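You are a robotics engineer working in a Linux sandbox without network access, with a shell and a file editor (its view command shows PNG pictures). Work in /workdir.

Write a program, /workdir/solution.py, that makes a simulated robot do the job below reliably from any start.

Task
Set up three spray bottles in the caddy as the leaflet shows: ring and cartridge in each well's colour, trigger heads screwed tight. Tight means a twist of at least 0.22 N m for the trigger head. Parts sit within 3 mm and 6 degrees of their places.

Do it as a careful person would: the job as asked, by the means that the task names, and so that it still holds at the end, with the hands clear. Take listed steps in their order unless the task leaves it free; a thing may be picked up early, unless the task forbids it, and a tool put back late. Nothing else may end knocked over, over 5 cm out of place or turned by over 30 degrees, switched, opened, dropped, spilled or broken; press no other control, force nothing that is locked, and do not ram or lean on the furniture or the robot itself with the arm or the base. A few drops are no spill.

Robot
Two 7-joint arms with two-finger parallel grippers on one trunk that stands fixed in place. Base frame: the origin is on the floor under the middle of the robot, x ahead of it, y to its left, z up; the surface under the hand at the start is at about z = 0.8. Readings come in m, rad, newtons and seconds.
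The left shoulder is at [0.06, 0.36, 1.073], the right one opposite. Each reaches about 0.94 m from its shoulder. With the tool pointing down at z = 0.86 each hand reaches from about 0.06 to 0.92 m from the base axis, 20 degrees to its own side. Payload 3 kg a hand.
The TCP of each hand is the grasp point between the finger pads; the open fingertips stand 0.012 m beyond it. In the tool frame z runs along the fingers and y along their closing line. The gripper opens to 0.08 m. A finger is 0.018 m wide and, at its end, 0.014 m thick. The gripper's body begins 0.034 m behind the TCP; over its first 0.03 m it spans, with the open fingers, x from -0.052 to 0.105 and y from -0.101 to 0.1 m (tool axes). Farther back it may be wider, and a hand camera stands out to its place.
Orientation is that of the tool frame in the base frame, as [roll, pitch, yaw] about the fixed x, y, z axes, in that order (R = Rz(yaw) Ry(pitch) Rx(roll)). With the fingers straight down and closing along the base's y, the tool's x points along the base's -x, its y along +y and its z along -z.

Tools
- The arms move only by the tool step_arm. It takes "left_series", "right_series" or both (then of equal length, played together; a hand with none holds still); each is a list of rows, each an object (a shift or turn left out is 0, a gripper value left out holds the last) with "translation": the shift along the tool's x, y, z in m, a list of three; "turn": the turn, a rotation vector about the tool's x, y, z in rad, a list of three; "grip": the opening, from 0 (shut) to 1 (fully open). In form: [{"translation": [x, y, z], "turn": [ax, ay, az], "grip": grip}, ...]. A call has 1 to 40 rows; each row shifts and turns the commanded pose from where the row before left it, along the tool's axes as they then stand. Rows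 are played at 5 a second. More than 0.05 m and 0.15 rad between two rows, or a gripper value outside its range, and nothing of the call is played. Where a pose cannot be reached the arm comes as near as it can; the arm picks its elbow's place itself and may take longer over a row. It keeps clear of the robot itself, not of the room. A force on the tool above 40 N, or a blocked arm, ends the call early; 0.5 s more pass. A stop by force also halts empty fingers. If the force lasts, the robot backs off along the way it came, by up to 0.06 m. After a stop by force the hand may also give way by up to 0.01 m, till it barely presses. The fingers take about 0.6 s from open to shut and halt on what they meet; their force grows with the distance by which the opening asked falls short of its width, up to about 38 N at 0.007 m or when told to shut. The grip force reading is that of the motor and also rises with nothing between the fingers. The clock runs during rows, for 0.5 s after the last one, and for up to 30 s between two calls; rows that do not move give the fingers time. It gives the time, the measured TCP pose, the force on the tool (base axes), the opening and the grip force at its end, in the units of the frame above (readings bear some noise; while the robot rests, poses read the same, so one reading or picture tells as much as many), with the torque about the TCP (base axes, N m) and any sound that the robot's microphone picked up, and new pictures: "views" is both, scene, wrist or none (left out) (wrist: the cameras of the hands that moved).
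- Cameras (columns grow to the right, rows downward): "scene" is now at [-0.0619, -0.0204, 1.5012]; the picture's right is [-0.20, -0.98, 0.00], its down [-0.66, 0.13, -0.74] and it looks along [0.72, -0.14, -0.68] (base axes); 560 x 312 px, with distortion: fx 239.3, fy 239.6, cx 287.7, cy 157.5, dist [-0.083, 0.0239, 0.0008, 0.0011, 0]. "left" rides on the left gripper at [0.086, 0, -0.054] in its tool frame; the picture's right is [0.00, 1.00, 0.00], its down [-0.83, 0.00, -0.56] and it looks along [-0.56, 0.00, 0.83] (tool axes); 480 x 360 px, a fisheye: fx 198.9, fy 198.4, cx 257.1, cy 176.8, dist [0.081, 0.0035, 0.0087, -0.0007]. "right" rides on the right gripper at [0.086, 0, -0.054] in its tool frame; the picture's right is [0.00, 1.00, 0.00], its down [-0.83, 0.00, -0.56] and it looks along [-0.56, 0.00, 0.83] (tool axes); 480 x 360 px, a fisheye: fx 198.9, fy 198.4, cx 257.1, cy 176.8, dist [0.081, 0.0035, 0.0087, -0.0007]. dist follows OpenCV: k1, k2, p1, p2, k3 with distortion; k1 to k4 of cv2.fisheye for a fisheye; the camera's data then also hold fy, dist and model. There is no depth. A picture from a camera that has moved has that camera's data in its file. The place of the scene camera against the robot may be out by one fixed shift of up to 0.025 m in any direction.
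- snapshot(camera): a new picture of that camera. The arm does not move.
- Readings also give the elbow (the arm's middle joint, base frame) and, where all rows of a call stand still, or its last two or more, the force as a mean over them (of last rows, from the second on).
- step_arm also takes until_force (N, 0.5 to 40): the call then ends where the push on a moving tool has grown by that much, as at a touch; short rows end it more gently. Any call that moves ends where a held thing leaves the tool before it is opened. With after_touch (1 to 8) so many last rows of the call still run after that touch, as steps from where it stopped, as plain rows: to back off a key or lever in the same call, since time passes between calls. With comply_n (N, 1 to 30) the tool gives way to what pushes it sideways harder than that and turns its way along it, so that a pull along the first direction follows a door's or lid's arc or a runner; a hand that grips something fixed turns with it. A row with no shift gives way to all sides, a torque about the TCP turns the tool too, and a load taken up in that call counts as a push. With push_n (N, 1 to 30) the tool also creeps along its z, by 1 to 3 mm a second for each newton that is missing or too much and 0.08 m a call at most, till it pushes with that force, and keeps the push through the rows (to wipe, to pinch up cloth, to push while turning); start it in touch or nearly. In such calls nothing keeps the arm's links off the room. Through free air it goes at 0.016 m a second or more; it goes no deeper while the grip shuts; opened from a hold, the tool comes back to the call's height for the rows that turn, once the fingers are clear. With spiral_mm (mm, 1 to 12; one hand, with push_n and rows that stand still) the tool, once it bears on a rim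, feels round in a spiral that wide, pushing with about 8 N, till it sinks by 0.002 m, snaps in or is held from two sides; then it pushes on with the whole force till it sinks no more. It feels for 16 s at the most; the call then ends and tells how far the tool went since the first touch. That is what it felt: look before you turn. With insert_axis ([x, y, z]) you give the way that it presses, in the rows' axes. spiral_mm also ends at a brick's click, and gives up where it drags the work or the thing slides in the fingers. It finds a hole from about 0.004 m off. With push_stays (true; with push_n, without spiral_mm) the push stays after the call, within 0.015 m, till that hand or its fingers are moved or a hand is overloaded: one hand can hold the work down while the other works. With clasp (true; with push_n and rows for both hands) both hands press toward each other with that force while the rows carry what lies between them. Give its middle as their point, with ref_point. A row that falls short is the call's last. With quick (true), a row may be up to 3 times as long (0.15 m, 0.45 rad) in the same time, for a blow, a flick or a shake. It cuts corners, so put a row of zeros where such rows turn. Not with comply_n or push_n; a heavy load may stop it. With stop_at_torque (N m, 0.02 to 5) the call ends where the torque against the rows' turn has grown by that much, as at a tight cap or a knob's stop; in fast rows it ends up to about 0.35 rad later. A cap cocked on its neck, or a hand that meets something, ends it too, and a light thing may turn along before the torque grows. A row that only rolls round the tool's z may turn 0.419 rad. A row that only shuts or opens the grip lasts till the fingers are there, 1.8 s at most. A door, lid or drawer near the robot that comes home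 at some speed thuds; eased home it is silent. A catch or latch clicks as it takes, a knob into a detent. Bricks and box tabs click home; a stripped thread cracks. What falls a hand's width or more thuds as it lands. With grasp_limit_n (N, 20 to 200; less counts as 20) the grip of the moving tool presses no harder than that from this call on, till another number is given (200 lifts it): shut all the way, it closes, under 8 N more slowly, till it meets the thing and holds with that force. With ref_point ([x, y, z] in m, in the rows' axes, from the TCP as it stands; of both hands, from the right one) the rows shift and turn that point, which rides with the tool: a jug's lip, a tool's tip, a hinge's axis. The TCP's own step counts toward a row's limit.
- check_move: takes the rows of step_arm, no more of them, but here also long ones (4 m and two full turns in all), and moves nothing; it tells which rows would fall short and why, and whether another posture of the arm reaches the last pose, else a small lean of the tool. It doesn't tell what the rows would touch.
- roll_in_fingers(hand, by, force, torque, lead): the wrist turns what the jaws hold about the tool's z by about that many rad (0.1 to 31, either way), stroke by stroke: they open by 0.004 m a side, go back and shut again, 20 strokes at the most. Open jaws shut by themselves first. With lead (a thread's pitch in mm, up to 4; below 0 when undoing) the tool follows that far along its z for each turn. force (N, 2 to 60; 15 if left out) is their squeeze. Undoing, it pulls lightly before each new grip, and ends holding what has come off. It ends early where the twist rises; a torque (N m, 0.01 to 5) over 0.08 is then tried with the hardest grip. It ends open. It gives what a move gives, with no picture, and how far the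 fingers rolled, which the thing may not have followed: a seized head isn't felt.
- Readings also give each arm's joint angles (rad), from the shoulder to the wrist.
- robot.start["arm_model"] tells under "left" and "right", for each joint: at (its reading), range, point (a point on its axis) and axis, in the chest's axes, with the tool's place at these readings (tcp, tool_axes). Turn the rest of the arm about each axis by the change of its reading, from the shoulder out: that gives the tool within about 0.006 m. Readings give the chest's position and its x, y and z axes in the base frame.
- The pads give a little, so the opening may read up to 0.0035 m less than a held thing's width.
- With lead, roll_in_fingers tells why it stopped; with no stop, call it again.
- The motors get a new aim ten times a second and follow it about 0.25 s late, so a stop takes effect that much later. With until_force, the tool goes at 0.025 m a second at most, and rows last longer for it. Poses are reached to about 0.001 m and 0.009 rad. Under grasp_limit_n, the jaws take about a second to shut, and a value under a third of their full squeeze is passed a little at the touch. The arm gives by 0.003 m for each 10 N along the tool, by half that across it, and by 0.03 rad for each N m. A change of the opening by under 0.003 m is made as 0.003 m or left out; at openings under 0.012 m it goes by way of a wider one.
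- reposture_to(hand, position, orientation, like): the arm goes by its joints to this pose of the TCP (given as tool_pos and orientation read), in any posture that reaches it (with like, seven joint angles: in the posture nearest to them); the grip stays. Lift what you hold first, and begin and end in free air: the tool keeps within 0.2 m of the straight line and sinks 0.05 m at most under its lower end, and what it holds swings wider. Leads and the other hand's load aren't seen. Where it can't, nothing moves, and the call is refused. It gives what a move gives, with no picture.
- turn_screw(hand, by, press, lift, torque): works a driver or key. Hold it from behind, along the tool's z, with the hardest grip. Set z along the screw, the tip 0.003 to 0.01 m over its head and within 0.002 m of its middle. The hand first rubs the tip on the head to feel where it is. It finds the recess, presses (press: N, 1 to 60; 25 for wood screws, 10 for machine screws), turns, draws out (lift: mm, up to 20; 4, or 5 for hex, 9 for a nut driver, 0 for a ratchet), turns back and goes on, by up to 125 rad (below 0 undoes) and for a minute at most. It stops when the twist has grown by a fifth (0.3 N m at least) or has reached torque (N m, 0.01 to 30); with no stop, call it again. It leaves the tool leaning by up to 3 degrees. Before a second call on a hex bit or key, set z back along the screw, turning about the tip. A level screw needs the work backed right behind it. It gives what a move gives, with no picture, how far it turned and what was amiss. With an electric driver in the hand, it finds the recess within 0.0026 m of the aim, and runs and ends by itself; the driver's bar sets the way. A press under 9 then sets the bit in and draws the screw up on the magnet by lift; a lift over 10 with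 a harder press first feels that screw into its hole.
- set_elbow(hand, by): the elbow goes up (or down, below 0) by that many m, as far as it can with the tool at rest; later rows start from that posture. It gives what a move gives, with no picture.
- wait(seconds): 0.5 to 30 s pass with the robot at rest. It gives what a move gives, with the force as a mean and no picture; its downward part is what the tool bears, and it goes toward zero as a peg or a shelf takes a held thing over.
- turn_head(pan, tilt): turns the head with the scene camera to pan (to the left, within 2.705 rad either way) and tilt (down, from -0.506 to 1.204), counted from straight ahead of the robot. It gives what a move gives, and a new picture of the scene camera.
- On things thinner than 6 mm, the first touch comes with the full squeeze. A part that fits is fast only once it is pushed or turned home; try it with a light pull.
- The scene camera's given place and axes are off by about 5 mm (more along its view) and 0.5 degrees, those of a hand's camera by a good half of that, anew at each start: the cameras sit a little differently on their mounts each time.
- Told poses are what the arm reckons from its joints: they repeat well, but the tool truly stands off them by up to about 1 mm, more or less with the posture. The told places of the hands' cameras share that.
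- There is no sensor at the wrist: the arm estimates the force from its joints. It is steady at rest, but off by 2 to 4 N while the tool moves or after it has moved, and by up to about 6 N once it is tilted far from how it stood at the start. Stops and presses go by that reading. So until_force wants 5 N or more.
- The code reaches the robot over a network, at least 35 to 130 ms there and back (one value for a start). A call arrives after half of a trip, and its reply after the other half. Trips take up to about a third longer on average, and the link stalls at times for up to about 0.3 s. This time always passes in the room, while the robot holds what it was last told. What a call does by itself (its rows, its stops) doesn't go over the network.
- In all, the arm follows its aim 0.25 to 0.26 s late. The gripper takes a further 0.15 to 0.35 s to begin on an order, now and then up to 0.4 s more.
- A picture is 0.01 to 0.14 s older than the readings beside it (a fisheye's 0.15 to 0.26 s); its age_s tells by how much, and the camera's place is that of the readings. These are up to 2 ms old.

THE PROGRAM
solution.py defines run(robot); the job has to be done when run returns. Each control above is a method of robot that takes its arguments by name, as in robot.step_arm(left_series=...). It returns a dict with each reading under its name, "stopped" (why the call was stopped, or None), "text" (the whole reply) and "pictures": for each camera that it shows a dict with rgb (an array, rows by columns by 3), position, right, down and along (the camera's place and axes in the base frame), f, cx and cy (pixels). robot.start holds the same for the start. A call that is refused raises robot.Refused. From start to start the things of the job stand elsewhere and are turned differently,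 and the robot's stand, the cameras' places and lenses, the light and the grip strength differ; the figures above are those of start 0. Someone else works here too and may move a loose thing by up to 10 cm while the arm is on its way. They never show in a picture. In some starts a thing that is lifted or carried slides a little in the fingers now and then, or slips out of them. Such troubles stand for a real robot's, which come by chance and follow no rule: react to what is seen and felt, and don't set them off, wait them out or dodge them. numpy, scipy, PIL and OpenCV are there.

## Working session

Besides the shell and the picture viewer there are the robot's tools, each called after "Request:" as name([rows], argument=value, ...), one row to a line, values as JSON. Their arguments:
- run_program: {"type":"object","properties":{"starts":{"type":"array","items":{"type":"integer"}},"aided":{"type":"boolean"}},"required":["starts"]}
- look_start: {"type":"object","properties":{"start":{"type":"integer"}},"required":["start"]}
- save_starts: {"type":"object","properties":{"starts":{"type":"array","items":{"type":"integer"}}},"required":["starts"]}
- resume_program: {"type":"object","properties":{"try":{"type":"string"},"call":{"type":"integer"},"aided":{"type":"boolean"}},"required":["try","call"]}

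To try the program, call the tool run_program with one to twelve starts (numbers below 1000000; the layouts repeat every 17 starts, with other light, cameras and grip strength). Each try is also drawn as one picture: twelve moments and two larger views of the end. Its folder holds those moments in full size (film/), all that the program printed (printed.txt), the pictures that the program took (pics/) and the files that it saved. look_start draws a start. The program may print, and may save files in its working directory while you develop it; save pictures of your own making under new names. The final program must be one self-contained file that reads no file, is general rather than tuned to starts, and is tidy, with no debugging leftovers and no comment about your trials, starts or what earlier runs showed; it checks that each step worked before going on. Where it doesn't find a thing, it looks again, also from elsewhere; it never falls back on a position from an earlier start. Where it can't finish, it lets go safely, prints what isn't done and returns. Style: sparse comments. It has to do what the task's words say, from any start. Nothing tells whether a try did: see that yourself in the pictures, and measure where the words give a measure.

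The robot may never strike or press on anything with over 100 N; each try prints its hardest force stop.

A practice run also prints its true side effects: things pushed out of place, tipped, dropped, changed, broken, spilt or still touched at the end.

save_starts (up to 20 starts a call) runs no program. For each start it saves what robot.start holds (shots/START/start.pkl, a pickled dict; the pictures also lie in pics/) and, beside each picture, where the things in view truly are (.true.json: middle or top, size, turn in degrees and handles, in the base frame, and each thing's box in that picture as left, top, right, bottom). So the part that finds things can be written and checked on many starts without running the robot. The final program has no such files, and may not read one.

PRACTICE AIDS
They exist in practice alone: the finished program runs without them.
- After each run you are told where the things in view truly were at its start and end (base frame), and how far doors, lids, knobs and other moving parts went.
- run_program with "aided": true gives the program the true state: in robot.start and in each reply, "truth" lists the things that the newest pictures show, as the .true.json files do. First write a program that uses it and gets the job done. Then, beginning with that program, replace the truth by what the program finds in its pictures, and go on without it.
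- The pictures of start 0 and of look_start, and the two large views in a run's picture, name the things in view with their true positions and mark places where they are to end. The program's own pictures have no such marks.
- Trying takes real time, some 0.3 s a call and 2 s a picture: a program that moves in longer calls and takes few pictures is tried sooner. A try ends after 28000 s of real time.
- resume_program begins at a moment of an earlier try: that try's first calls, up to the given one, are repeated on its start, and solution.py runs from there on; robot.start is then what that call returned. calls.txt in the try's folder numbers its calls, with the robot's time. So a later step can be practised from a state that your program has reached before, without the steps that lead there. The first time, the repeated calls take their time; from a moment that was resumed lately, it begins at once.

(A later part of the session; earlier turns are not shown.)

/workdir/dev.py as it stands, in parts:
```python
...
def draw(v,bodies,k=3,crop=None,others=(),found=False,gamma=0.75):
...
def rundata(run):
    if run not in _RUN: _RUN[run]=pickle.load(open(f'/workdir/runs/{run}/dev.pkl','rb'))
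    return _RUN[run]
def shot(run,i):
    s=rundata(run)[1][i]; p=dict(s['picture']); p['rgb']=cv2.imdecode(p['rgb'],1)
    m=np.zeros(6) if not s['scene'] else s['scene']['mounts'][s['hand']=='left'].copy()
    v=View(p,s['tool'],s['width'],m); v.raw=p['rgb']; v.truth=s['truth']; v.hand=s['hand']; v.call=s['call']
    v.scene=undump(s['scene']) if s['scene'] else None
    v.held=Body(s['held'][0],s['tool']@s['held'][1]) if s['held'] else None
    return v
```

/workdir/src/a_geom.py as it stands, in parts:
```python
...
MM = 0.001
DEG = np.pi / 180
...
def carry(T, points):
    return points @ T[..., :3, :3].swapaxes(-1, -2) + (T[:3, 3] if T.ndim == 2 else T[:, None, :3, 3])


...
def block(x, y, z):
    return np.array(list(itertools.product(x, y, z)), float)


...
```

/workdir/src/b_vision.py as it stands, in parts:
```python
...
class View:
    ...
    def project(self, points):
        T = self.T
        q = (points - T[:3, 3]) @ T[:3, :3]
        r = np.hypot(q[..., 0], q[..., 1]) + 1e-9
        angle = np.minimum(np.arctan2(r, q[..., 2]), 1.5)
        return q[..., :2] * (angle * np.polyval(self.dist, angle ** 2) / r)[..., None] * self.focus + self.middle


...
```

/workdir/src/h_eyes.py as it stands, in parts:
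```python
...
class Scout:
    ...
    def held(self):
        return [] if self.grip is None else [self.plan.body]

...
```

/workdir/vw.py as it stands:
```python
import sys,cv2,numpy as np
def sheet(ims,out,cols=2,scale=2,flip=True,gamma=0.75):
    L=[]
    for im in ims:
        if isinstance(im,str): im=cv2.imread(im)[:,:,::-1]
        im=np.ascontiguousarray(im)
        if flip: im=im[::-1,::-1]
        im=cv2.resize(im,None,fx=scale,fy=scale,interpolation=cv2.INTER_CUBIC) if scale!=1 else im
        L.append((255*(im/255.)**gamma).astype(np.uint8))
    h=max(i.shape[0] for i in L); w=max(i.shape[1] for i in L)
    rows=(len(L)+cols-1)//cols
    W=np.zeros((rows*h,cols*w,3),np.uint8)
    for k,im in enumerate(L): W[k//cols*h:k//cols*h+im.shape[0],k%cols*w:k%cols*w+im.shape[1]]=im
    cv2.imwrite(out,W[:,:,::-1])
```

```bash
cd /workdir; cut -c1-220 runs/022_start8/log.txt | head -70
```

```text
[46 75s c40] FOUND hH[ 74 156]t102:0.76 rR[-121  -50]t0:0.75 bR[-132 -161]t1:0.74 hH[-107   75]t102:0.73 hH[-143  158]t102:0.73 gR[-115 -360]t0:0.72 gC[  -3 -338]t0:0.71 rC[ 153 -227]t1:0.70 bB[102 230]t0:0.61 bB[ 94 333
[46 75s c50] PLAN bottle [ 94 333  58] -> well [-35 100   4] left cost 1 rough False w49 o66 z84 tilt 0/0
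[50 108s c51]   track bottle #11 s0.73 d[-0.9 -0.5] -1.4 err[-0.2  0.   0.2] tilt 0/0 yaw -86.0
[58 123s c52]   grip #12 w46.4 s0.40>0.54 [-0.4  0.1  1.3] [0.3 2.1 0.6] USED err[-0.2 -2.1 -1.2] tilt 2/0 yaw -91.0
[58 123s c52]   track caddy #12 s0.78 d[0.5 0.7] -0.0 err[-0.4  0.7 -0.5] tilt 0/0 yaw -90.0
[64 135s c52]   track bottle #13 s0.62 d[ 0.8 -1.1] -0.0 err[ 0.7 -0.4  0.1] tilt 0/0 yaw -90.0
[64 135s c52]   track bottle #13 s0.62 d[-0.  0.] -0.0 err[ 0.7 -0.4  0.1] tilt 0/0 yaw -90.0
[64 135s c54] PLAN bottle [102 230  58] -> well [-35   1   4] left cost 1 rough False w49 o66 z84 tilt 0/0
[67 139s c54]   track bottle #14 s0.70 d[-0. -0.] -0.3 err[0.2 0.1 0.2] tilt 0/0 yaw -2.0
[75 153s c55]   grip #15 w45.6 s0.27>0.38 [4.2 0.7 3.4] [-0.2  5.9  0.6] USED err[-0.  -1.6  7.8] tilt 6/0 yaw 0.0
[75 153s c55]   track caddy #15 s0.73 d[0.4 0.3] 0.1 err[ 0.   1.  -0.5] tilt 0/0 yaw -90.0
[77 155s c55]   stop: step_arm stopped in row 6 (left hand): the force on the tool changed by as much as was asked; the c
[77 157s c55]   slide off [ 0.3 -0.2 41.2] [ 0.1 -0.1 -0. ] [ 0.9 -1.1  1.3]
[80 159s c55]   grip #16 w45.6 s0.33>0.40 [-0.2 -0.2  0.4] [ 0.3  0.7 -0.2]  err[ 0.  -0.3  7.5] tilt 0/6 yaw 1.0
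[80 159s c55]   track caddy #16 s0.81 d[-0.1 -0.1] -0.1 err[-0.   0.9 -0.5] tilt 0/0 yaw -90.0
[82 161s c55]   stop: step_arm stopped in row 5 (left hand): the force on the tool changed by as much as was asked; the c
[82 163s c55]   slide off [ 1.   0.5 41.4] [0.2 0.4 0. ] [ 0.5 -0.7  1.6]
[85 165s c55]   grip #17 w45.6 s0.33>0.41 [ 0.2 -0.6 -0.1] [ 0.5  1.3 -0.4]  err[-0.2 -0.4  7.1] tilt 0/6 yaw 1.0
[85 165s c55]   track caddy #17 s0.80 d[-0.   0.1] 0.0 err[-0.1  0.9 -0.5] tilt 0/0 yaw -90.0
[87 167s c55]   stop: step_arm stopped in row 5 (left hand): the force on the tool changed by as much as was asked; the c
[87 168s c55]   slide off [ 0.4  0.4 41.1] [ 0.1 -0.1  0.1] [ 0.4 -0.8  2.1]
[88 170s c55] TROUBLE the bottle does not go into its place
[100 187s c57]   stop: reposture_to stopped (left hand): the held thing left the tool; the commanded pose is now the measured  heard: thud, thud
[100 190s c57] TROUBLE the left arm was stopped (stopped (left hand): the held thing left the tool; the commanded pose is now the measured one)
[101 190s c57]   stop: reposture_to  heard: thud, thud
[137 248s c65]   track bottle #30 s0.57 d[-0.3  0.6] 0.0 err[-0.  -0.2  0.2] tilt 0/0 yaw -90.0
[137 248s c66]   track bottle #30 s0.18 d[-1.6 -1. ] 0.0 err[  -2.4 -100.7    0.2] tilt 0/0 yaw -90.0
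[137 248s c66]   track bottle #30 s0.21 d[-1.3  1.6] -0.0 err[  -2.4 -198.1    0.3] tilt 0/0 yaw -90.0
[149 281s c84] FOUND hH[ 75 156]t102:0.76 rR[-121  -50]t1:0.74 bR[-132 -161]t1:0.75 hH[-107   75]t102:0.74 hH[-143  158]t102:0.74 gR[-114 -359]t0:0.77 gC[  -3 -337]t1:0.77 rC[ 153 -226]t2:0.71 bB[-104  365]t0:0.60 bC[  3
[149 281s c85] PLAN bottle [-104  365   58] -> well [ -36 -100    4] right cost 1 rough False w49 o66 z84 tilt 0/0
[154 297s c86]   track bottle #35 s0.54 d[-1.8  1.2] 2.8 err[-1.5  0.6  0.1] tilt 0/0 yaw -36.0
[162 313s c86]   grip #36 w46.4 s0.21>0.33 [ 5.1 -0.4 -0. ] [ 0.3  3.  -0.1] USED err[-0.3 -1.7 10. ] tilt 3/0 yaw 0.0
[162 313s c87]   track caddy #36 s0.81 d[-0.2 -0.2] -0.0 err[-0.9  0.1 -0.5] tilt 0/0 yaw -90.0
[163 315s c87]   slide off [ 0.6 -0.5  2.7] [ 0.  -0.1  0.2] [-3.9 -0.2  6.4]
[164 315s c87]   stop: step_arm stopped in row 3 (right hand): the force on the tool changed by as much as was asked; the 
[164 316s c87]   slide off [ 0.5 -0.4 45.1] [ 0.  -0.1 -0.3] [-1.4  0.   1.6]
[167 318s c87]   grip #37 w46.4 s0.25>0.29 [-0.3 -0.1 -0.1] [0.2 0.4 0. ]  err[-0.2 -2.7 10. ] tilt 0/3 yaw 0.0
[167 318s c87]   track caddy #37 s0.76 d[ 0.  -0.1] 0.0 err[-0.9 -0.1 -0.5] tilt 0/0 yaw -90.0
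[168 318s c87]   stop: step_arm stopped in row 1 (right hand): the force on the tool changed by as much as was asked; the 
[168 320s c87]   slide off [0.7 0.4 2.6] [ 0.  -0.1  0.2] [-1.1 -0.1  0.9]
[171 323s c87]   grip #38 w46.4 s0.23>0.29 [-0.8 -0.2 -1.1] [ 0.1 -1.1 -0.4]  err[-0.3 -3.  10.4] tilt 0/3 yaw -1.0
[171 323s c87]   track caddy #38 s0.78 d[-0.  -0.1] 0.0 err[-0.9 -0.2 -0.5] tilt 0/0 yaw -90.0
[172 323s c87]   stop: step_arm stopped in row 1 (right hand): the force on the tool changed by as much as was asked; the 
[172 325s c87]   slide off [ 0.5 -0.1  2.5] [ 0.  -0.1 -0.3] [-0.3  1.4  1.3]
[173 326s c87] TROUBLE the bottle does not go into its place
[187 351s c91]   track bottle #42 s0.17 d[-0.   1.3] 0.0 err[ -2.1 -99.    0.2] tilt 0/0 yaw -90.0
[187 351s c92]   track bottle #42 s0.21 d[-1.8  0.9] 0.0 err[  -4.  -199.3    0.3] tilt 0/0 yaw -90.0
[187 351s c95] FOUND hH[ 75 156]t102:0.76 rR[-121  -50]t0:0.67 bR[-132 -161]t0:0.68 hH[-106   76]t102:0.74 hH[-142  158]t102:0.74 gR[-114 -359]t0:0.77 gC[  -3 -337]t1:0.77 rC[ 154 -226]t2:0.71 bC[  39 -419]t85:0.65 missi
[190 363s c97]   grip #43 w46.4 s0.21>0.33 [-0.6 -0.8 -1.2] [ 0.6 -0.9 -0.2] USED err[ 0.2 -2.4 11.6] tilt 1/3 yaw 0.0
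[190 363s c97]   track caddy #43 s0.79 d[-0.   0.2] -0.1 err[-1.1 -0.  -0.5] tilt 0/0 yaw -90.0
[191 363s c97]   stop: step_arm stopped in row 1 (right hand): the force on the tool changed by as much as was asked; the 
[191 365s c97]   slide off [ 0.3 -0.4  4.2] [0.3 0.2 0.1] [-1.2 -0.8  0.4]
[194 367s c98]   grip #44 w46.4 s0.32>0.34 [ 0.1 -0.4  0.6] [0.3 0.8 0.3]  err[-0.4 -3.2 11.3] tilt 0/3 yaw -1.0
[194 367s c98]   track caddy #44 s0.78 d[ 0.3 -0.1] 0.0 err[-0.8 -0.1 -0.5] tilt 0/0 yaw -90.0
[195 367s c98]   stop: step_arm stopped in row 1 (right hand): the force on the tool changed by as much as was asked; the 
[195 370s c98]   slide off [0.4 0.1 4.1] [-0.3  0.1  0. ] [ 0.2 -0.8  1.3]
[198 372s c98]   grip #45 w46.4 s0.29>0.36 [-0.5 -0.4 -0.3] [ 0.3 -0.8 -0.2]  err[-0.1 -3.1 11.4] tilt 0/3 yaw -1.0
[198 372s c98]   track caddy #45 s0.78 d[-0.3  0.1] 0.0 err[-1.1  0.  -0.5] tilt 0/0 yaw -90.0
[199 372s c98]   stop: step_arm stopped in row 1 (right hand): the force on the tool changed by as much as was asked; the 
[199 374s c98]   slide off [ 0.1 -0.1  4. ] [-0.2 -0.1  0. ] [-1.3  0.1 -0.2]
[200 375s c98] TROUBLE the bottle does not go into its place
[214 400s c101]   track bottle #49 s0.18 d[-0.1  1.5] 0.0 err[ -2.  -98.8   0.2] tilt 0/0 yaw -90.0
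[214 400s c102]   track bottle #49 s0.19 d[-1.3  2.2] -0.0 err[  -3.3 -198.     0.2] tilt 0/0 yaw -90.0
[214 400s c104] FOUND hH[ 75 156]t102:0.76 rR[-121  -50]t0:0.67 bR[-132 -161]t0:0.67 hH[-106   76]t102:0.74 hH[-142  158]t102:0.74 gR[-114 -359]t0:0.77 gC[  -3 -337]t1:0.77 rC[ 153 -226]t2:0.71 bC[  39 -419]t85:0.65 miss
[217 410s c106]   grip #50 w45.2 s0.29>0.35 [ 0.3 -0.7  1.5] [0.6 2.2 0.3] USED err[ 0.2 -1.1 12.1] tilt 2/3 yaw -1.0
[217 410s c106]   track caddy #50 s0.74 d[-0.1  0.4] -0.1 err[-0.9  0.1 -0.5] tilt 0/0 yaw -90.0
[218 410s c106]   stop: step_arm stopped in row 1 (right hand): the force on the tool changed by as much as was asked; the 
[218 412s c106]   slide off [ 0.6 -0.9  3.6] [-0.1 -0.4 -0.2] [-2.1  0.4  2.1]
[219 413s c106]   slide off [-0.3  1.6 -0.5] [-0.1  0.1  0.3] [-0.8  0.8 -0.7]
[221 414s c106]   grip #51 w45.2 s0.29>0.36 [-0.2  0.1 -1. ] [-0.1 -1.4  0.2]  err[ 0.4 -1.4 11.6] tilt 0/6 yaw 0.0
```

```bash
cd /workdir && for s in 10 16 5; do echo == $s; grep -n -A200 -m1 -E "PLAN head|TROUBLE" runs/022_start$s/log.txt | cut -c1-200 | cut -d- -f2- | head -48; done
```

```text
== 10
51:[176 348s c83] TROUBLE the blue cartridge is no longer where it was
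[192 375s c86] FOUND hH[ 101 -217]t102:0.76 bC[  68 -115]t0:0.69 hH[106 237]t99:0.70 gC[  71 -424]t84:0.66 hH[-142  112]t103:0.61 missing [] fixed 2
[192 375s c88] PLAN blue cartridge [  68 -115   26] -> well [-35   0  89] right cost 4 rough False w28 o42 z54 tilt 0/0
[195 381s c88]   track blue cartridge #38 s0.00 d[0. 0.] 0.0 err[-0.6  0.4  2.2] tilt 0/0 yaw -16.0
[195 381s c88] TROUBLE the blue cartridge is no longer where it was
[211 408s c91] FOUND hH[ 101 -217]t102:0.76 bC[  68 -115]t0:0.63 hH[107 237]t99:0.70 gC[  71 -424]t84:0.66 hH[-142  112]t103:0.61 missing [] fixed 2
[211 408s c92] PLAN blue cartridge [  68 -115   25] -> well [-35   0  89] right cost 5 rough False w28 o42 z54 tilt 0/0
[214 413s c92]   track blue cartridge #43 s0.00 d[0. 0.] 0.0 err[-0.8  0.2  0.7] tilt 0/0 yaw -16.0
[214 413s c92] TROUBLE the blue cartridge is no longer where it was
[230 440s c95] FOUND hH[ 101 -217]t102:0.76 bC[  68 -115]t0:0.64 hH[106 237]t99:0.70 gC[  71 -424]t84:0.66 hH[-142  112]t103:0.61 missing [] fixed 2
[230 440s c96] PLAN blue cartridge [  68 -115   25] -> well [-35   0  88] right cost 5 rough False w28 o42 z54 tilt 0/0
[233 446s c96]   track blue cartridge #48 s0.00 d[0. 0.] 0.0 err[-0.5  0.2  0.7] tilt 0/0 yaw -16.0
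[233 446s c96] TROUBLE the blue cartridge is no longer where it was
[249 473s c100] FOUND hH[ 101 -217]t102:0.76 bC[  68 -115]t0:0.65 hH[107 237]t99:0.70 gC[  71 -424]t84:0.66 hH[-142  112]t103:0.61 missing [] fixed 2
[249 473s c101] PLAN blue cartridge [  68 -115   25] -> well [-35   0  88] right cost 5 rough False w28 o42 z48 tilt 15/15
[253 481s c102]   track blue cartridge #53 s0.60 d[-0.4  0.9] -0.0 err[-1.2  1.3  0.7] tilt 0/0 yaw -16.0
[261 498s c102]   grip #54 w26.4 s0.31>0.35 [ 2.8  0.3 -1.5] [-0.2 -0.2 -0.1] USED err[-0.4  0.5  2. ] tilt 0/0 yaw -144.0
[261 498s c103]   track caddy #54 s0.77 d[ 0.8 -0.5] -0.3 err[ 0.2  0.  -0.5] tilt 0/0 yaw -90.0
[261 498s c103]   track blue ring #54 s0.63 d[ 0.3 -0.7] 0.0 err[0.9 1.1 0.8] tilt 0/0 yaw -134.0
[267 510s c103]   track blue cartridge #55 s0.67 d[1.1 0.3] -0.0 err[ 0.9  0.4 -0. ] tilt 0/0 yaw -143.0
[267 510s c104] PLAN green cartridge [  71 -424    2] -> well [ -34 -101   88] right cost 6 rough False w28 o42 z48 tilt 9/75
[271 517s c104]   track green cartridge #56 s0.55 d[0.1 2.2] -0.7 err[-0.2  1.3  2.2] tilt 84/86 yaw -5.0
[280 535s c105]   grip #57 w26.0 s0.38>0.54 [-3.1 -0.5  0. ] [ 0.1 -4.3  0.5] USED err[ 0.  -0.8 -4.3] tilt 4/2 yaw 116.0
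[280 535s c105]   track caddy #57 s0.84 d[-0.5 -4.8] 0.4 err[-0.3 -4.8 -0.5] tilt 0/0 yaw -90.0
[280 535s c105]   track green ring #57 s0.64 d[0.9 0.9] 0.0 err[ 0.1 -3.1  0.8] tilt 0/0 yaw 175.0
[286 547s c106]   track green cartridge #58 s0.44 d[-0.6  0.7] 0.0 err[-0.2 -2.8 -0. ] tilt 0/0 yaw 114.0
[286 547s c107] PLAN head [ 101 -217   26] -> post [ 115 -120    4] right cost 6 rough False w36 o45 z105 tilt 27/75
[295 561s c108]   track head #59 s0.72 d[-0.7  0.5] -0.1 err[-1.2  0.3  2.2] tilt 102/101 yaw 170.0
[303 577s c109]   grip #60 w35.2 s0.22>0.30 [2.3 0.  1.9] [-0.1 -1.2 -0.3] USED err[-1.4 -2.6 -1.5] tilt 1/1 yaw -105.0
[303 577s c109]   track board #60 s0.60 d[-2.2 -7.5] -0.4 err[-2.8 -6.4] tilt 0/0 yaw -90.0
[305 579s c109]   stop: step_arm stopped in row 13 (right hand): the force on the tool changed by as much as was asked; the
[305 582s c109]   slide off [ 0.8 -0.9 82.4] [-0.2 -0.1 -0.2] [ 3.7 -0.9  2.5]
[308 585s c109]   grip #61 w34.4 s0.14>0.30 [-2.2  1.7  0.8] [-0.1 -0.4  0.9] USED err[ -1.7  -0.6 -18.8] tilt 1/4 yaw -106.0
[308 585s c109]   track board #61 s0.59 d[ 0.4 -1.1] 0.3 err[-2.4 -7.5] tilt 0/0 yaw -90.0
[310 587s c109]   stop: step_arm stopped in row 13 (right hand): the held thing left the tool; the commanded pose is now th heard: thud
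[310 590s c109]   slide off [ 0.9 -0.3 76. ] [-0.4  0.1  0.3] [ 3.4 -1.9  0.1]
[313 592s c109] TROUBLE the head slipped out of the fingers
[318 603s c113] TROUBLE the head slipped out of the fingers
[319 606s c113] END
== 16
27 256  25] -> post [ 114 -121    4] right cost 9 rough False w36 o45 z104 tilt 6/95
[219 439s c91]   track head #40 s0.72 d[-2.5 -0.7] -0.0 err[-1.2  0.7  1.2] tilt 101/101 yaw -28.0
[224 450s c92]   refused reposture_to it found no way there; nothing moved
[230 459s c92]   grip #41 w34.7 s0.27>0.48 [ 1.1 -1.3 -5.7] [-0.5 -2.   0.6] USED err[-0.8 -4.4 -1. ] tilt 2/1 yaw -95.0
[230 459s c92]   track board #41 s0.92 d[-1.4  0.5] 0.3 err[-1.7  0.6] tilt 0/0 yaw -90.0
[232 462s c92]   stop: step_arm stopped in row 28 (right hand): the force on the tool changed by as much as was asked; the
[232 468s c92]   slide off [ 0.6 -1.5 12.9] [0.3 0.  0.3] [-2.7 -4.4 -3.9]
[233 470s c92]   slide off [-0.7  1.8  0.3] [ 0.2 -0.   0.3] [-3.8 -1.2 -1.5]
[235 471s c93]   grip #42 w34.3 s0.21>0.39 [ 1.8 -0.8  7.9] [-0.   4.   0.6] USED err[-0.9 -1.6 -0.7] tilt 4/2 yaw -96.0
[235 471s c93]   track board #42 s0.88 d[-0.7 -3.4] -0.2 err[-2.4 -2.9] tilt 0/0 yaw -90.0
[237 474s c93]   stop: step_arm stopped in row 19 (right hand): the force on the tool changed by as much as was asked; the
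[237 478s c93]   slide off [ 0.7 -3.3 55.5] [-0.5  0.2 -0.6] [-4.8 -4.1  0.4]
[240 481s c93]   grip #43 w34.3 s0.15>0.34 [2.1 0.7 5.8] [ 0.1  3.1 -0.3] USED err[-0.4  2.3  0.3] tilt 4/12 yaw -99.0
[240 481s c94]   track board #43 s0.91 d[0.4 3.4] 0.2 err[-2.1  0.5] tilt 0/0 yaw -90.0
[242 483s c94]   stop: step_arm stopped in row 17 (right hand): the force on the tool changed by as much as was asked; the
[242 487s c94]   slide off [ 0.9 -1.2 64.5] [-0.5 -0.3 -0.1] [-3.8 -3.3 -1.5]
[243 489s c94] TROUBLE the head does not go into its place
[256 510s c97] FOUND hH[   0 -242]t102:0.60 hH[ 63 -86]t101:0.65 missing [] fixed 2
[262 527s c103]   grip #48 w34.3 s0.28>0.38 [ 0.3 -0.5  0. ] [-0.2  0.4  0.2] USED err[-0.8  2.7  0.5] tilt 0/17 yaw -100.0
[262 527s c103]   track board #48 s0.96 d[-0.9 -2.1] 0.0 err[-2.2 -1.3] tilt 0/0 yaw -90.0
[264 530s c103]   stop: step_arm stopped in row 19 (right hand): the force on the tool changed by as much as was asked; the
[264 534s c103]   slide off [ 0.5 -2.4 54.1] [-0.5 -0.  -0.3] [-5.9 -2.9 -1.5]
[267 537s c103]   grip #49 w34.3 s0.30>0.35 [-0.4 -0.5 -0.5] [-0.1 -0.6  0.3] USED err[-1.4  2.7 -0.3] tilt 0/17 yaw -101.0
[267 537s c103]   track board #49 s0.94 d[-0.2 -0. ] 0.0 err[-2.4 -1.3] tilt 0/0 yaw -90.0
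[269 539s c103]   stop: step_arm stopped in row 18 (right hand): the force on the tool changed by as much as was asked; the
[269 543s c103]   slide off [ 0.9 -0.8 56.8] [-0.1 -0.4 -0.1] [-2.9 -2.7 -1. ]
[272 546s c103]   grip #50 w34.5 s0.36>0.37 [0.1 0.  0.9] [-0.6  0.5 -0. ]  err[-1.5  3.3  0.1] tilt 0/18 yaw -100.0
[272 546s c104]   track board #50 s0.93 d[ 0.2 -0. ] -0.0 err[-2.2 -1.3] tilt 0/0 yaw -90.0
[274 548s c104]   stop: step_arm stopped in row 18 (right hand): the force on the tool changed by as much as was asked; the
[274 552s c104]   slide off [ 0.6 -0.7 57. ] [ 0.1  0.3 -0. ] [-4.2 -1.  -1.5]
[275 554s c104] TROUBLE the head does not go into its place
[288 575s c107] FOUND hH[  -1 -242]t102:0.61 hH[ 63 -86]t102:0.66 missing [] fixed 2
[294 594s c114]   grip #55 w34.3 s0.29>0.32 [ 0.4 -0.1 -0. ] [-0.2  0.   0. ] USED err[-1.1  3.   0.1] tilt 0/18 yaw -101.0
[294 594s c114]   track board #55 s0.99 d[-4.2 -1.9] 0.5 err[-5.2 -1.2] tilt 0/0 yaw -90.0
[296 596s c114]   stop: step_arm stopped in row 20 (right hand): the force on the tool changed by as much as was asked; the
[296 600s c114]   slide off [ 0.1 -2.2 52.4] [-0.6  0.1 -0.3] [-3.6 -4.   0.2]
[299 603s c114]   grip #56 w34.3 s0.34>0.40 [0.6 0.7 2.7] [-0.1  1.7 -0.4] USED err[-1.6  3.4  0.2] tilt 2/17 yaw -100.0
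[299 603s c115]   track board #56 s0.95 d[ 2.8 -0. ] -0.4 err[-2.3 -1.2] tilt 0/0 yaw -90.0
[301 605s c115]   stop: step_arm stopped in row 20 (right hand): the force on the tool changed by as much as was asked; the
[301 610s c115]   slide off [ 0.7 -2.6 48.9] [-0.2 -0.2  0.1] [-5.2 -4.4 -2.3]
[304 613s c115]   grip #57 w34.3 s0.35>0.36 [0.1 0.2 1.5] [-0.2  0.6 -0.1]  err[-1.2  3.8 -0. ] tilt 1/19 yaw -100.0
[304 613s c115]   track board #57 s0.96 d[ 0.1 -1.8] -0.0 err[-2.2 -3.1] tilt 0/0 yaw -90.0
[306 615s c115]   stop: step_arm stopped in row 22 (right hand): the force on the tool changed by as much as was asked; the
[306 620s c115]   slide off [ 0.3 -3.  40.3] [-0.5 -0.1  0.1] [-4.9 -3.2 -3. ]
[307 622s c115]   slide off [0.  2.  0.4] [ 0.1 -0.2 -0.1] [-4.6 -1.4 -0.4]
[307 622s c115] TROUBLE the head does not go into its place
[320 643s c118] FOUND hH[  -1 -242]t102:0.61 hH[ 63 -86]t102:0.64 missing [] fixed 2
[326 659s c123]   grip #62 w34.3 s0.29>0.35 [0.1 0.5 1.5] [-0.   1.  -0.3] USED err[-0.4  3.4  0.2] tilt 1/20 yaw -116.0
== 5
108  106   26] -> post [ 115 -120    4] right cost 6 rough False w36 o45 z104 tilt 23/85
[233 455s c95]   track head #43 s0.66 d[-2.1 -0.9] -0.0 err[-2.2 -0.3  2.3] tilt 102/101 yaw -136.0
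[234 459s c95]   slide off [-1.2 -0.7  1.2] [-0.1  0.5 -0. ] [-0.9 -1.4  5.9]
[236 464s c95]   slide off [-0.1  1.3 -1.5] [0.1 0.1 0. ] [0.5 0.5 0.4]
[241 473s c96]   grip #44 w34.6 s0.18>0.46 [-3.2 -0.8 -3.5] [ 0.3 -1.6  0.2] USED err[-1.4 -2.6 -0.5] tilt 2/4 yaw -118.0
[241 473s c96]   track board #44 s0.92 d[-1.8 -3.6] 0.2 err[-2.3 -4.2] tilt 0/0 yaw -90.0
[243 475s c96]   stop: step_arm stopped in row 12 (right hand): the force on the tool changed by as much as was asked; the
[243 478s c96]   slide off [ 0.8  0.7 90. ] [-0.2  0.1  0.2] [0.5 0.5 4.9]
[244 479s c96]   slide off [ 0.1 -1.5 -2.2] [-0. -0.  0.] [ 0.9 -0.5  0.2]
[246 480s c97]   grip #45 w34.4 s0.15>0.24 [ 0.3 -1.8  0.4] [0.2 0.2 0.9] USED err[ -1.4  -0.5 -11.5] tilt 1/8 yaw -117.0
[246 480s c97]   track board #45 s0.72 d[ 0.1 -0.2] -0.1 err[-2.2 -4.4] tilt 0/0 yaw -90.0
[248 482s c97]   stop: step_arm stopped in row 23 (right hand): the force on the tool changed by as much as was asked; the
[248 487s c97]   slide off [ 0.9 -3.3 36.7] [-0.3 -0.1 -0.3] [-0.3 -0.4  0.6]
[251 490s c97]   grip #46 w34.4 s0.16>0.25 [0.7 1.5 0.4] [-0.2  0.  -0.7] USED err[  0.4   3.2 -11.4] tilt 1/19 yaw -118.0
[251 490s c97]   track board #46 s0.75 d[0.1 0. ] -0.0 err[-2.2 -4.4] tilt 0/0 yaw -90.0
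[253 492s c97]   stop: step_arm stopped in row 24 (right hand): the force on the tool changed by as much as was asked; the
[253 498s c97]   slide off [ 0.7 -2.3 33.2] [-0.3  0.2 -0. ] [-0.2 -2.8 -0.8]
[254 499s c97] TROUBLE the head does not go into its place
[267 520s c99] FOUND hH[77 29]t100:0.60 hH[-136 -154]t102:0.78 missing [] fixed 2
[273 534s c103]   grip #51 w34.4 s0.14>0.21 [-1.6  0.6  1.1] [-0.2  0.2 -0.3] USED err[  0.9   5.9 -13.7] tilt 1/25 yaw -118.0
[273 534s c103]   track board #51 s0.71 d[-0.7 -3.7] 0.0 err[-1.9 -4.2] tilt 0/0 yaw -90.0
[275 536s c103]   stop: step_arm stopped in row 26 (right hand): the force on the tool changed by as much as was asked; the
[275 542s c103]   slide off [ 0.3 -3.1 22.5] [-0.4  0.1 -0.2] [ 0.4 -2.5  3.2]
[276 544s c103]   slide off [0.6 2.9 0.6] [ 0.2 -0.  -0.1] [ 1.3 -0.2  0.1]
[278 545s c104]   grip #52 w34.4 s0.18>0.27 [-2.  -0.2 -2.6] [ 0.3 -2.   0. ] USED err[  1.5   6.1 -16.5] tilt 2/26 yaw -118.0
[278 545s c104]   track board #52 s0.66 d[-0.6 -0.2] 0.1 err[-2.5 -4.4] tilt 0/0 yaw -90.0
[280 547s c104]   stop: step_arm stopped in row 25 (right hand): the force on the tool changed by as much as was asked; the
[280 552s c104]   slide off [ 0.6  0.8 28.2] [ 0.2  0.2 -0.3] [ 0.5 -2.9  1.6]
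[283 555s c104]   grip #53 w34.4 s0.18>0.20 [ 0.1 -0.   3. ] [-0.1  1.6  0.1]  err[  1.1   6.6 -15.7] tilt 0/25 yaw -118.0
[283 555s c104]   track board #53 s0.77 d[ 0.6 -0.4] 0.0 err[-1.9 -4.7] tilt 0/0 yaw -90.0
[285 557s c104]   stop: step_arm stopped in row 27 (right hand): the force on the tool changed by as much as was asked; the
[285 564s c104]   slide off [-0.3 -1.7 20.3] [-0.4  0.5 -0.4] [-1.2 -2.8  1. ]
[286 566s c104]   slide off [-0.   1.7  0.2] [ 0.   0.  -0.2] [ 0.8 -0.5  0.1]
[286 566s c104] TROUBLE the head does not go into its place
[299 586s c107] FOUND hH[77 29]t100:0.61 hH[-136 -154]t102:0.78 missing [] fixed 2
[305 604s c114]   grip #58 w34.4 s0.17>0.21 [ 1.7 -0.3 -1.1] [-0.1  0.1  0.2] USED err[  1.9   5.9 -14.1] tilt 0/28 yaw -119.0
[305 604s c114]   track board #58 s0.83 d[-1.1 -3.1] 0.0 err[-2.5 -3.6] tilt 0/0 yaw -90.0
[307 606s c114]   stop: step_arm stopped in row 26 (right hand): the force on the tool changed by as much as was asked; the
[307 612s c114]   slide off [ 1.  -1.7 24. ] [-0.1 -0.  -0.1] [ 0.4 -2.7  0.8]
[308 614s c114]   slide off [ 0.2  1.5 -1.1] [ 0.   0.1 -0.1] [2.1 0.2 0.5]
[310 615s c114]   grip #59 w34.4 s0.16>0.17 [ 1.6  0.1 -4.8] [ 0.3 -0.9 -0.1]  err[  1.6   6.3 -14.6] tilt 0/29 yaw -119.0
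[310 615s c114]   track board #59 s0.81 d[ 0.2 -0.6] 0.2 err[-2.3 -4.3] tilt 0/0 yaw -90.0
[312 617s c114]   stop: step_arm stopped in row 26 (right hand): the force on the tool changed by as much as was asked; the
[312 622s c114]   slide off [ 1.4 -1.2 24.6] [-0.2 -0.1 -0.4] [-0.9 -0.9  1.5]
[315 625s c115]   grip #60 w34.4 s0.15>0.22 [-0.9  0.4  0.5] [ 0.3  0.8 -0.2] USED err[  1.5   6.1 -15.8] tilt 1/29 yaw -119.0
[315 625s c115]   track board #60 s0.72 d[ 0.5 -0.8] -0.1 err[-1.8 -5.1] tilt 0/0 yaw -90.0
[317 627s c115]   stop: step_arm stopped in row 27 (right hand): the force on the tool changed by as much as was asked; the
[317 633s c115]   slide off [ 0.4 -3.  19.3] [-0.3  0.1 -0. ] [-1.1 -2.5  2.1]
```

```bash
cd /workdir && cat > t14.py <<'EOF'
from dev import *
ims=[]
for run,i in (('022_start8',12),('022_start8',15),('022_start8',36),('022_start10',60),('022_start16',41),('022_start5',44)):
    v=shot(run,i); sc=v.scene
    im=draw(v,[v.held,sc.board] if v.held.kind=='head' else [v.held],k=2)
    ims.append(im[60:700,160:840])
sheet(ims,'v/a.png',cols=3,scale=1,gamma=1,flip=False)
EOF
python t14.py
```

```text
(no output)
```

View /workdir/v/a.png

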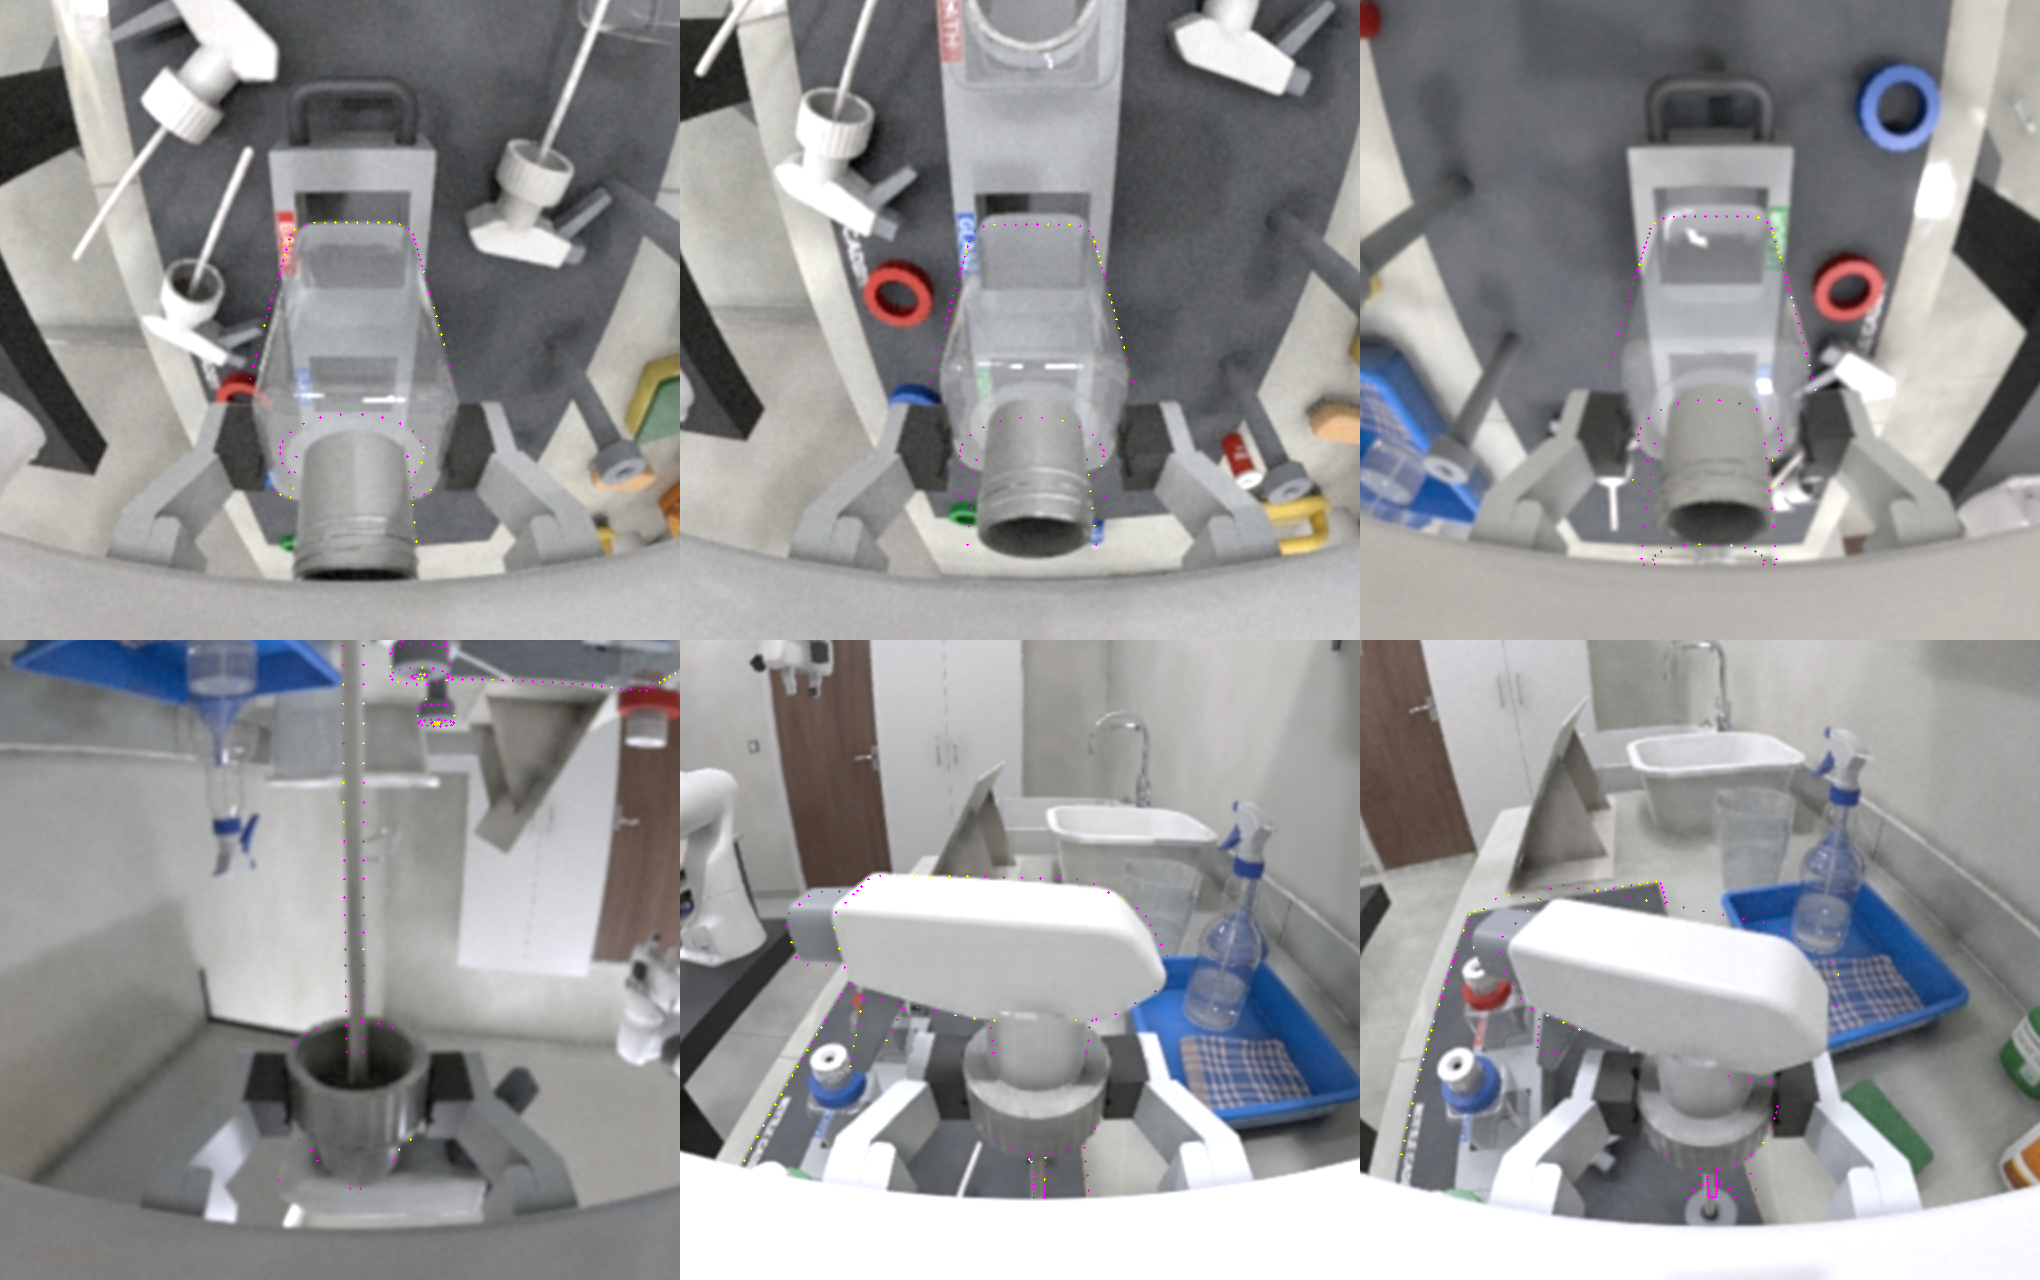

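```bash
cd /workdir && for d in runs/021_* runs/022_*; do echo $d; stat -c '%y %n' $d/solution.py $d/start.pkl $d/log.txt $d/film.png $d/pics/000_left.png | cut -c12-19,36-; done; sed -n 64,104p runs/022_start8/calls.txt | cut -c1-150
```

```text
runs/021_start10
13:48:40 runs/021_start10/solution.py
13:48:44 runs/021_start10/start.pkl
15:34:46 runs/021_start10/log.txt
00:00:00 runs/021_start10/film.png
00:00:00 runs/021_start10/pics/000_left.png
runs/021_start16
13:48:40 runs/021_start16/solution.py
13:48:43 runs/021_start16/start.pkl
15:21:47 runs/021_start16/log.txt
00:00:00 runs/021_start16/film.png
00:00:00 runs/021_start16/pics/000_left.png
runs/022_start10
16:00:55 runs/022_start10/solution.py
16:01:01 runs/022_start10/start.pkl
16:21:39 runs/022_start10/log.txt
00:00:00 runs/022_start10/film.png
00:00:00 runs/022_start10/pics/000_left.png
runs/022_start16
16:00:55 runs/022_start16/solution.py
16:01:00 runs/022_start16/start.pkl
16:35:42 runs/022_start16/log.txt
00:00:00 runs/022_start16/film.png
00:00:00 runs/022_start16/pics/000_left.png
runs/022_start5
16:00:54 runs/022_start5/solution.py
16:01:01 runs/022_start5/start.pkl
16:35:44 runs/022_start5/log.txt
00:00:00 runs/022_start5/film.png
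00:00:00 runs/022_start5/pics/000_left.png
runs/022_start8
16:00:55 runs/022_start8/solution.py
16:01:01 runs/022_start8/start.pkl
16:18:04 runs/022_start8/log.txt
00:00:00 runs/022_start8/film.png
00:00:00 runs/022_start8/pics/000_left.png
64 134.8 s snapshot
65 137.9 s reposture_to
66 139.0 s wait
67 139.2 s snapshot
68 142.8 s step_arm
69 144.6 s step_arm
70 148.1 s step_arm
71 149.4 s reposture_to
72 150.8 s reposture_to
73 152.0 s reposture_to
74 153.1 s wait
75 153.2 s snapshot
76 155.1 s step_arm
77 156.8 s step_arm
78 157.8 s step_arm
79 159.0 s wait
80 159.1 s snapshot
81 161.0 s step_arm
82 162.6 s step_arm
83 163.7 s step_arm
84 164.8 s wait
85 164.9 s snapshot
86 166.8 s step_arm
87 168.4 s step_arm
88 169.5 s step_arm
89 173.1 s step_arm
90 174.6 s reposture_to
91 175.7 s wait
92 175.8 s snapshot
93 179.1 s reposture_to
94 180.2 s wait
95 180.4 s snapshot
96 183.3 s reposture_to
97 186.3 s reposture_to
98 187.4 s wait
99 187.5 s snapshot
100 189.6 s reposture_to
101 193.2 s reposture_to
102 194.3 s wait
103 194.4 s snapshot
104 197.1 s reposture_to
```

```bash
cd /workdir && cat > t16.py <<'EOF'
from dev import *
ims=[]
for run,i in (('022_start8',2),('022_start10',3),('022_start16',7),('022_start5',1)):
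    v=shot(run,i); v.mount[:]=rundata(run)[0][0]['mounts'][v.hand=='left']
    print(v.hand, v.mount[:3]*1000, v.mount[3:]/DEG, rundata(run)[1][i]['width'])
    k=6; im=cv2.resize((255*(v.raw/255.)**.6).astype(np.uint8),None,fx=k,fy=k,interpolation=cv2.INTER_CUBIC)
    for s in (-1,1):
        c=block((-8.8,8.8),(40*s,48.5*s),(-5.5,12))*MM
        for p in v.project(carry(v.tool,c)): cv2.circle(im,tuple(np.round((p+.5)*k-.5).astype(int)),3,(255,0,0),-1)
    ims.append(im[200*k:345*k,95*k:415*k])
sheet(ims,'v/a.png',cols=1,scale=.8,gamma=1,flip=False)
EOF
python t16.py
```

```text
right [ 0.476   4.1306 -4.9566] [-0.2786 -0.0788  0.4085] 0.08
right [-0.3684 -0.5355 -4.4983] [-0.1975 -0.099   0.147 ] 0.08
left [-2.4069 -0.2421  5.7997] [0.1862 0.0057 0.2694] 0.08
right [ 2.8214 -0.9419 -4.949 ] [-0.189  -0.1685 -0.1201] 0.0799
```

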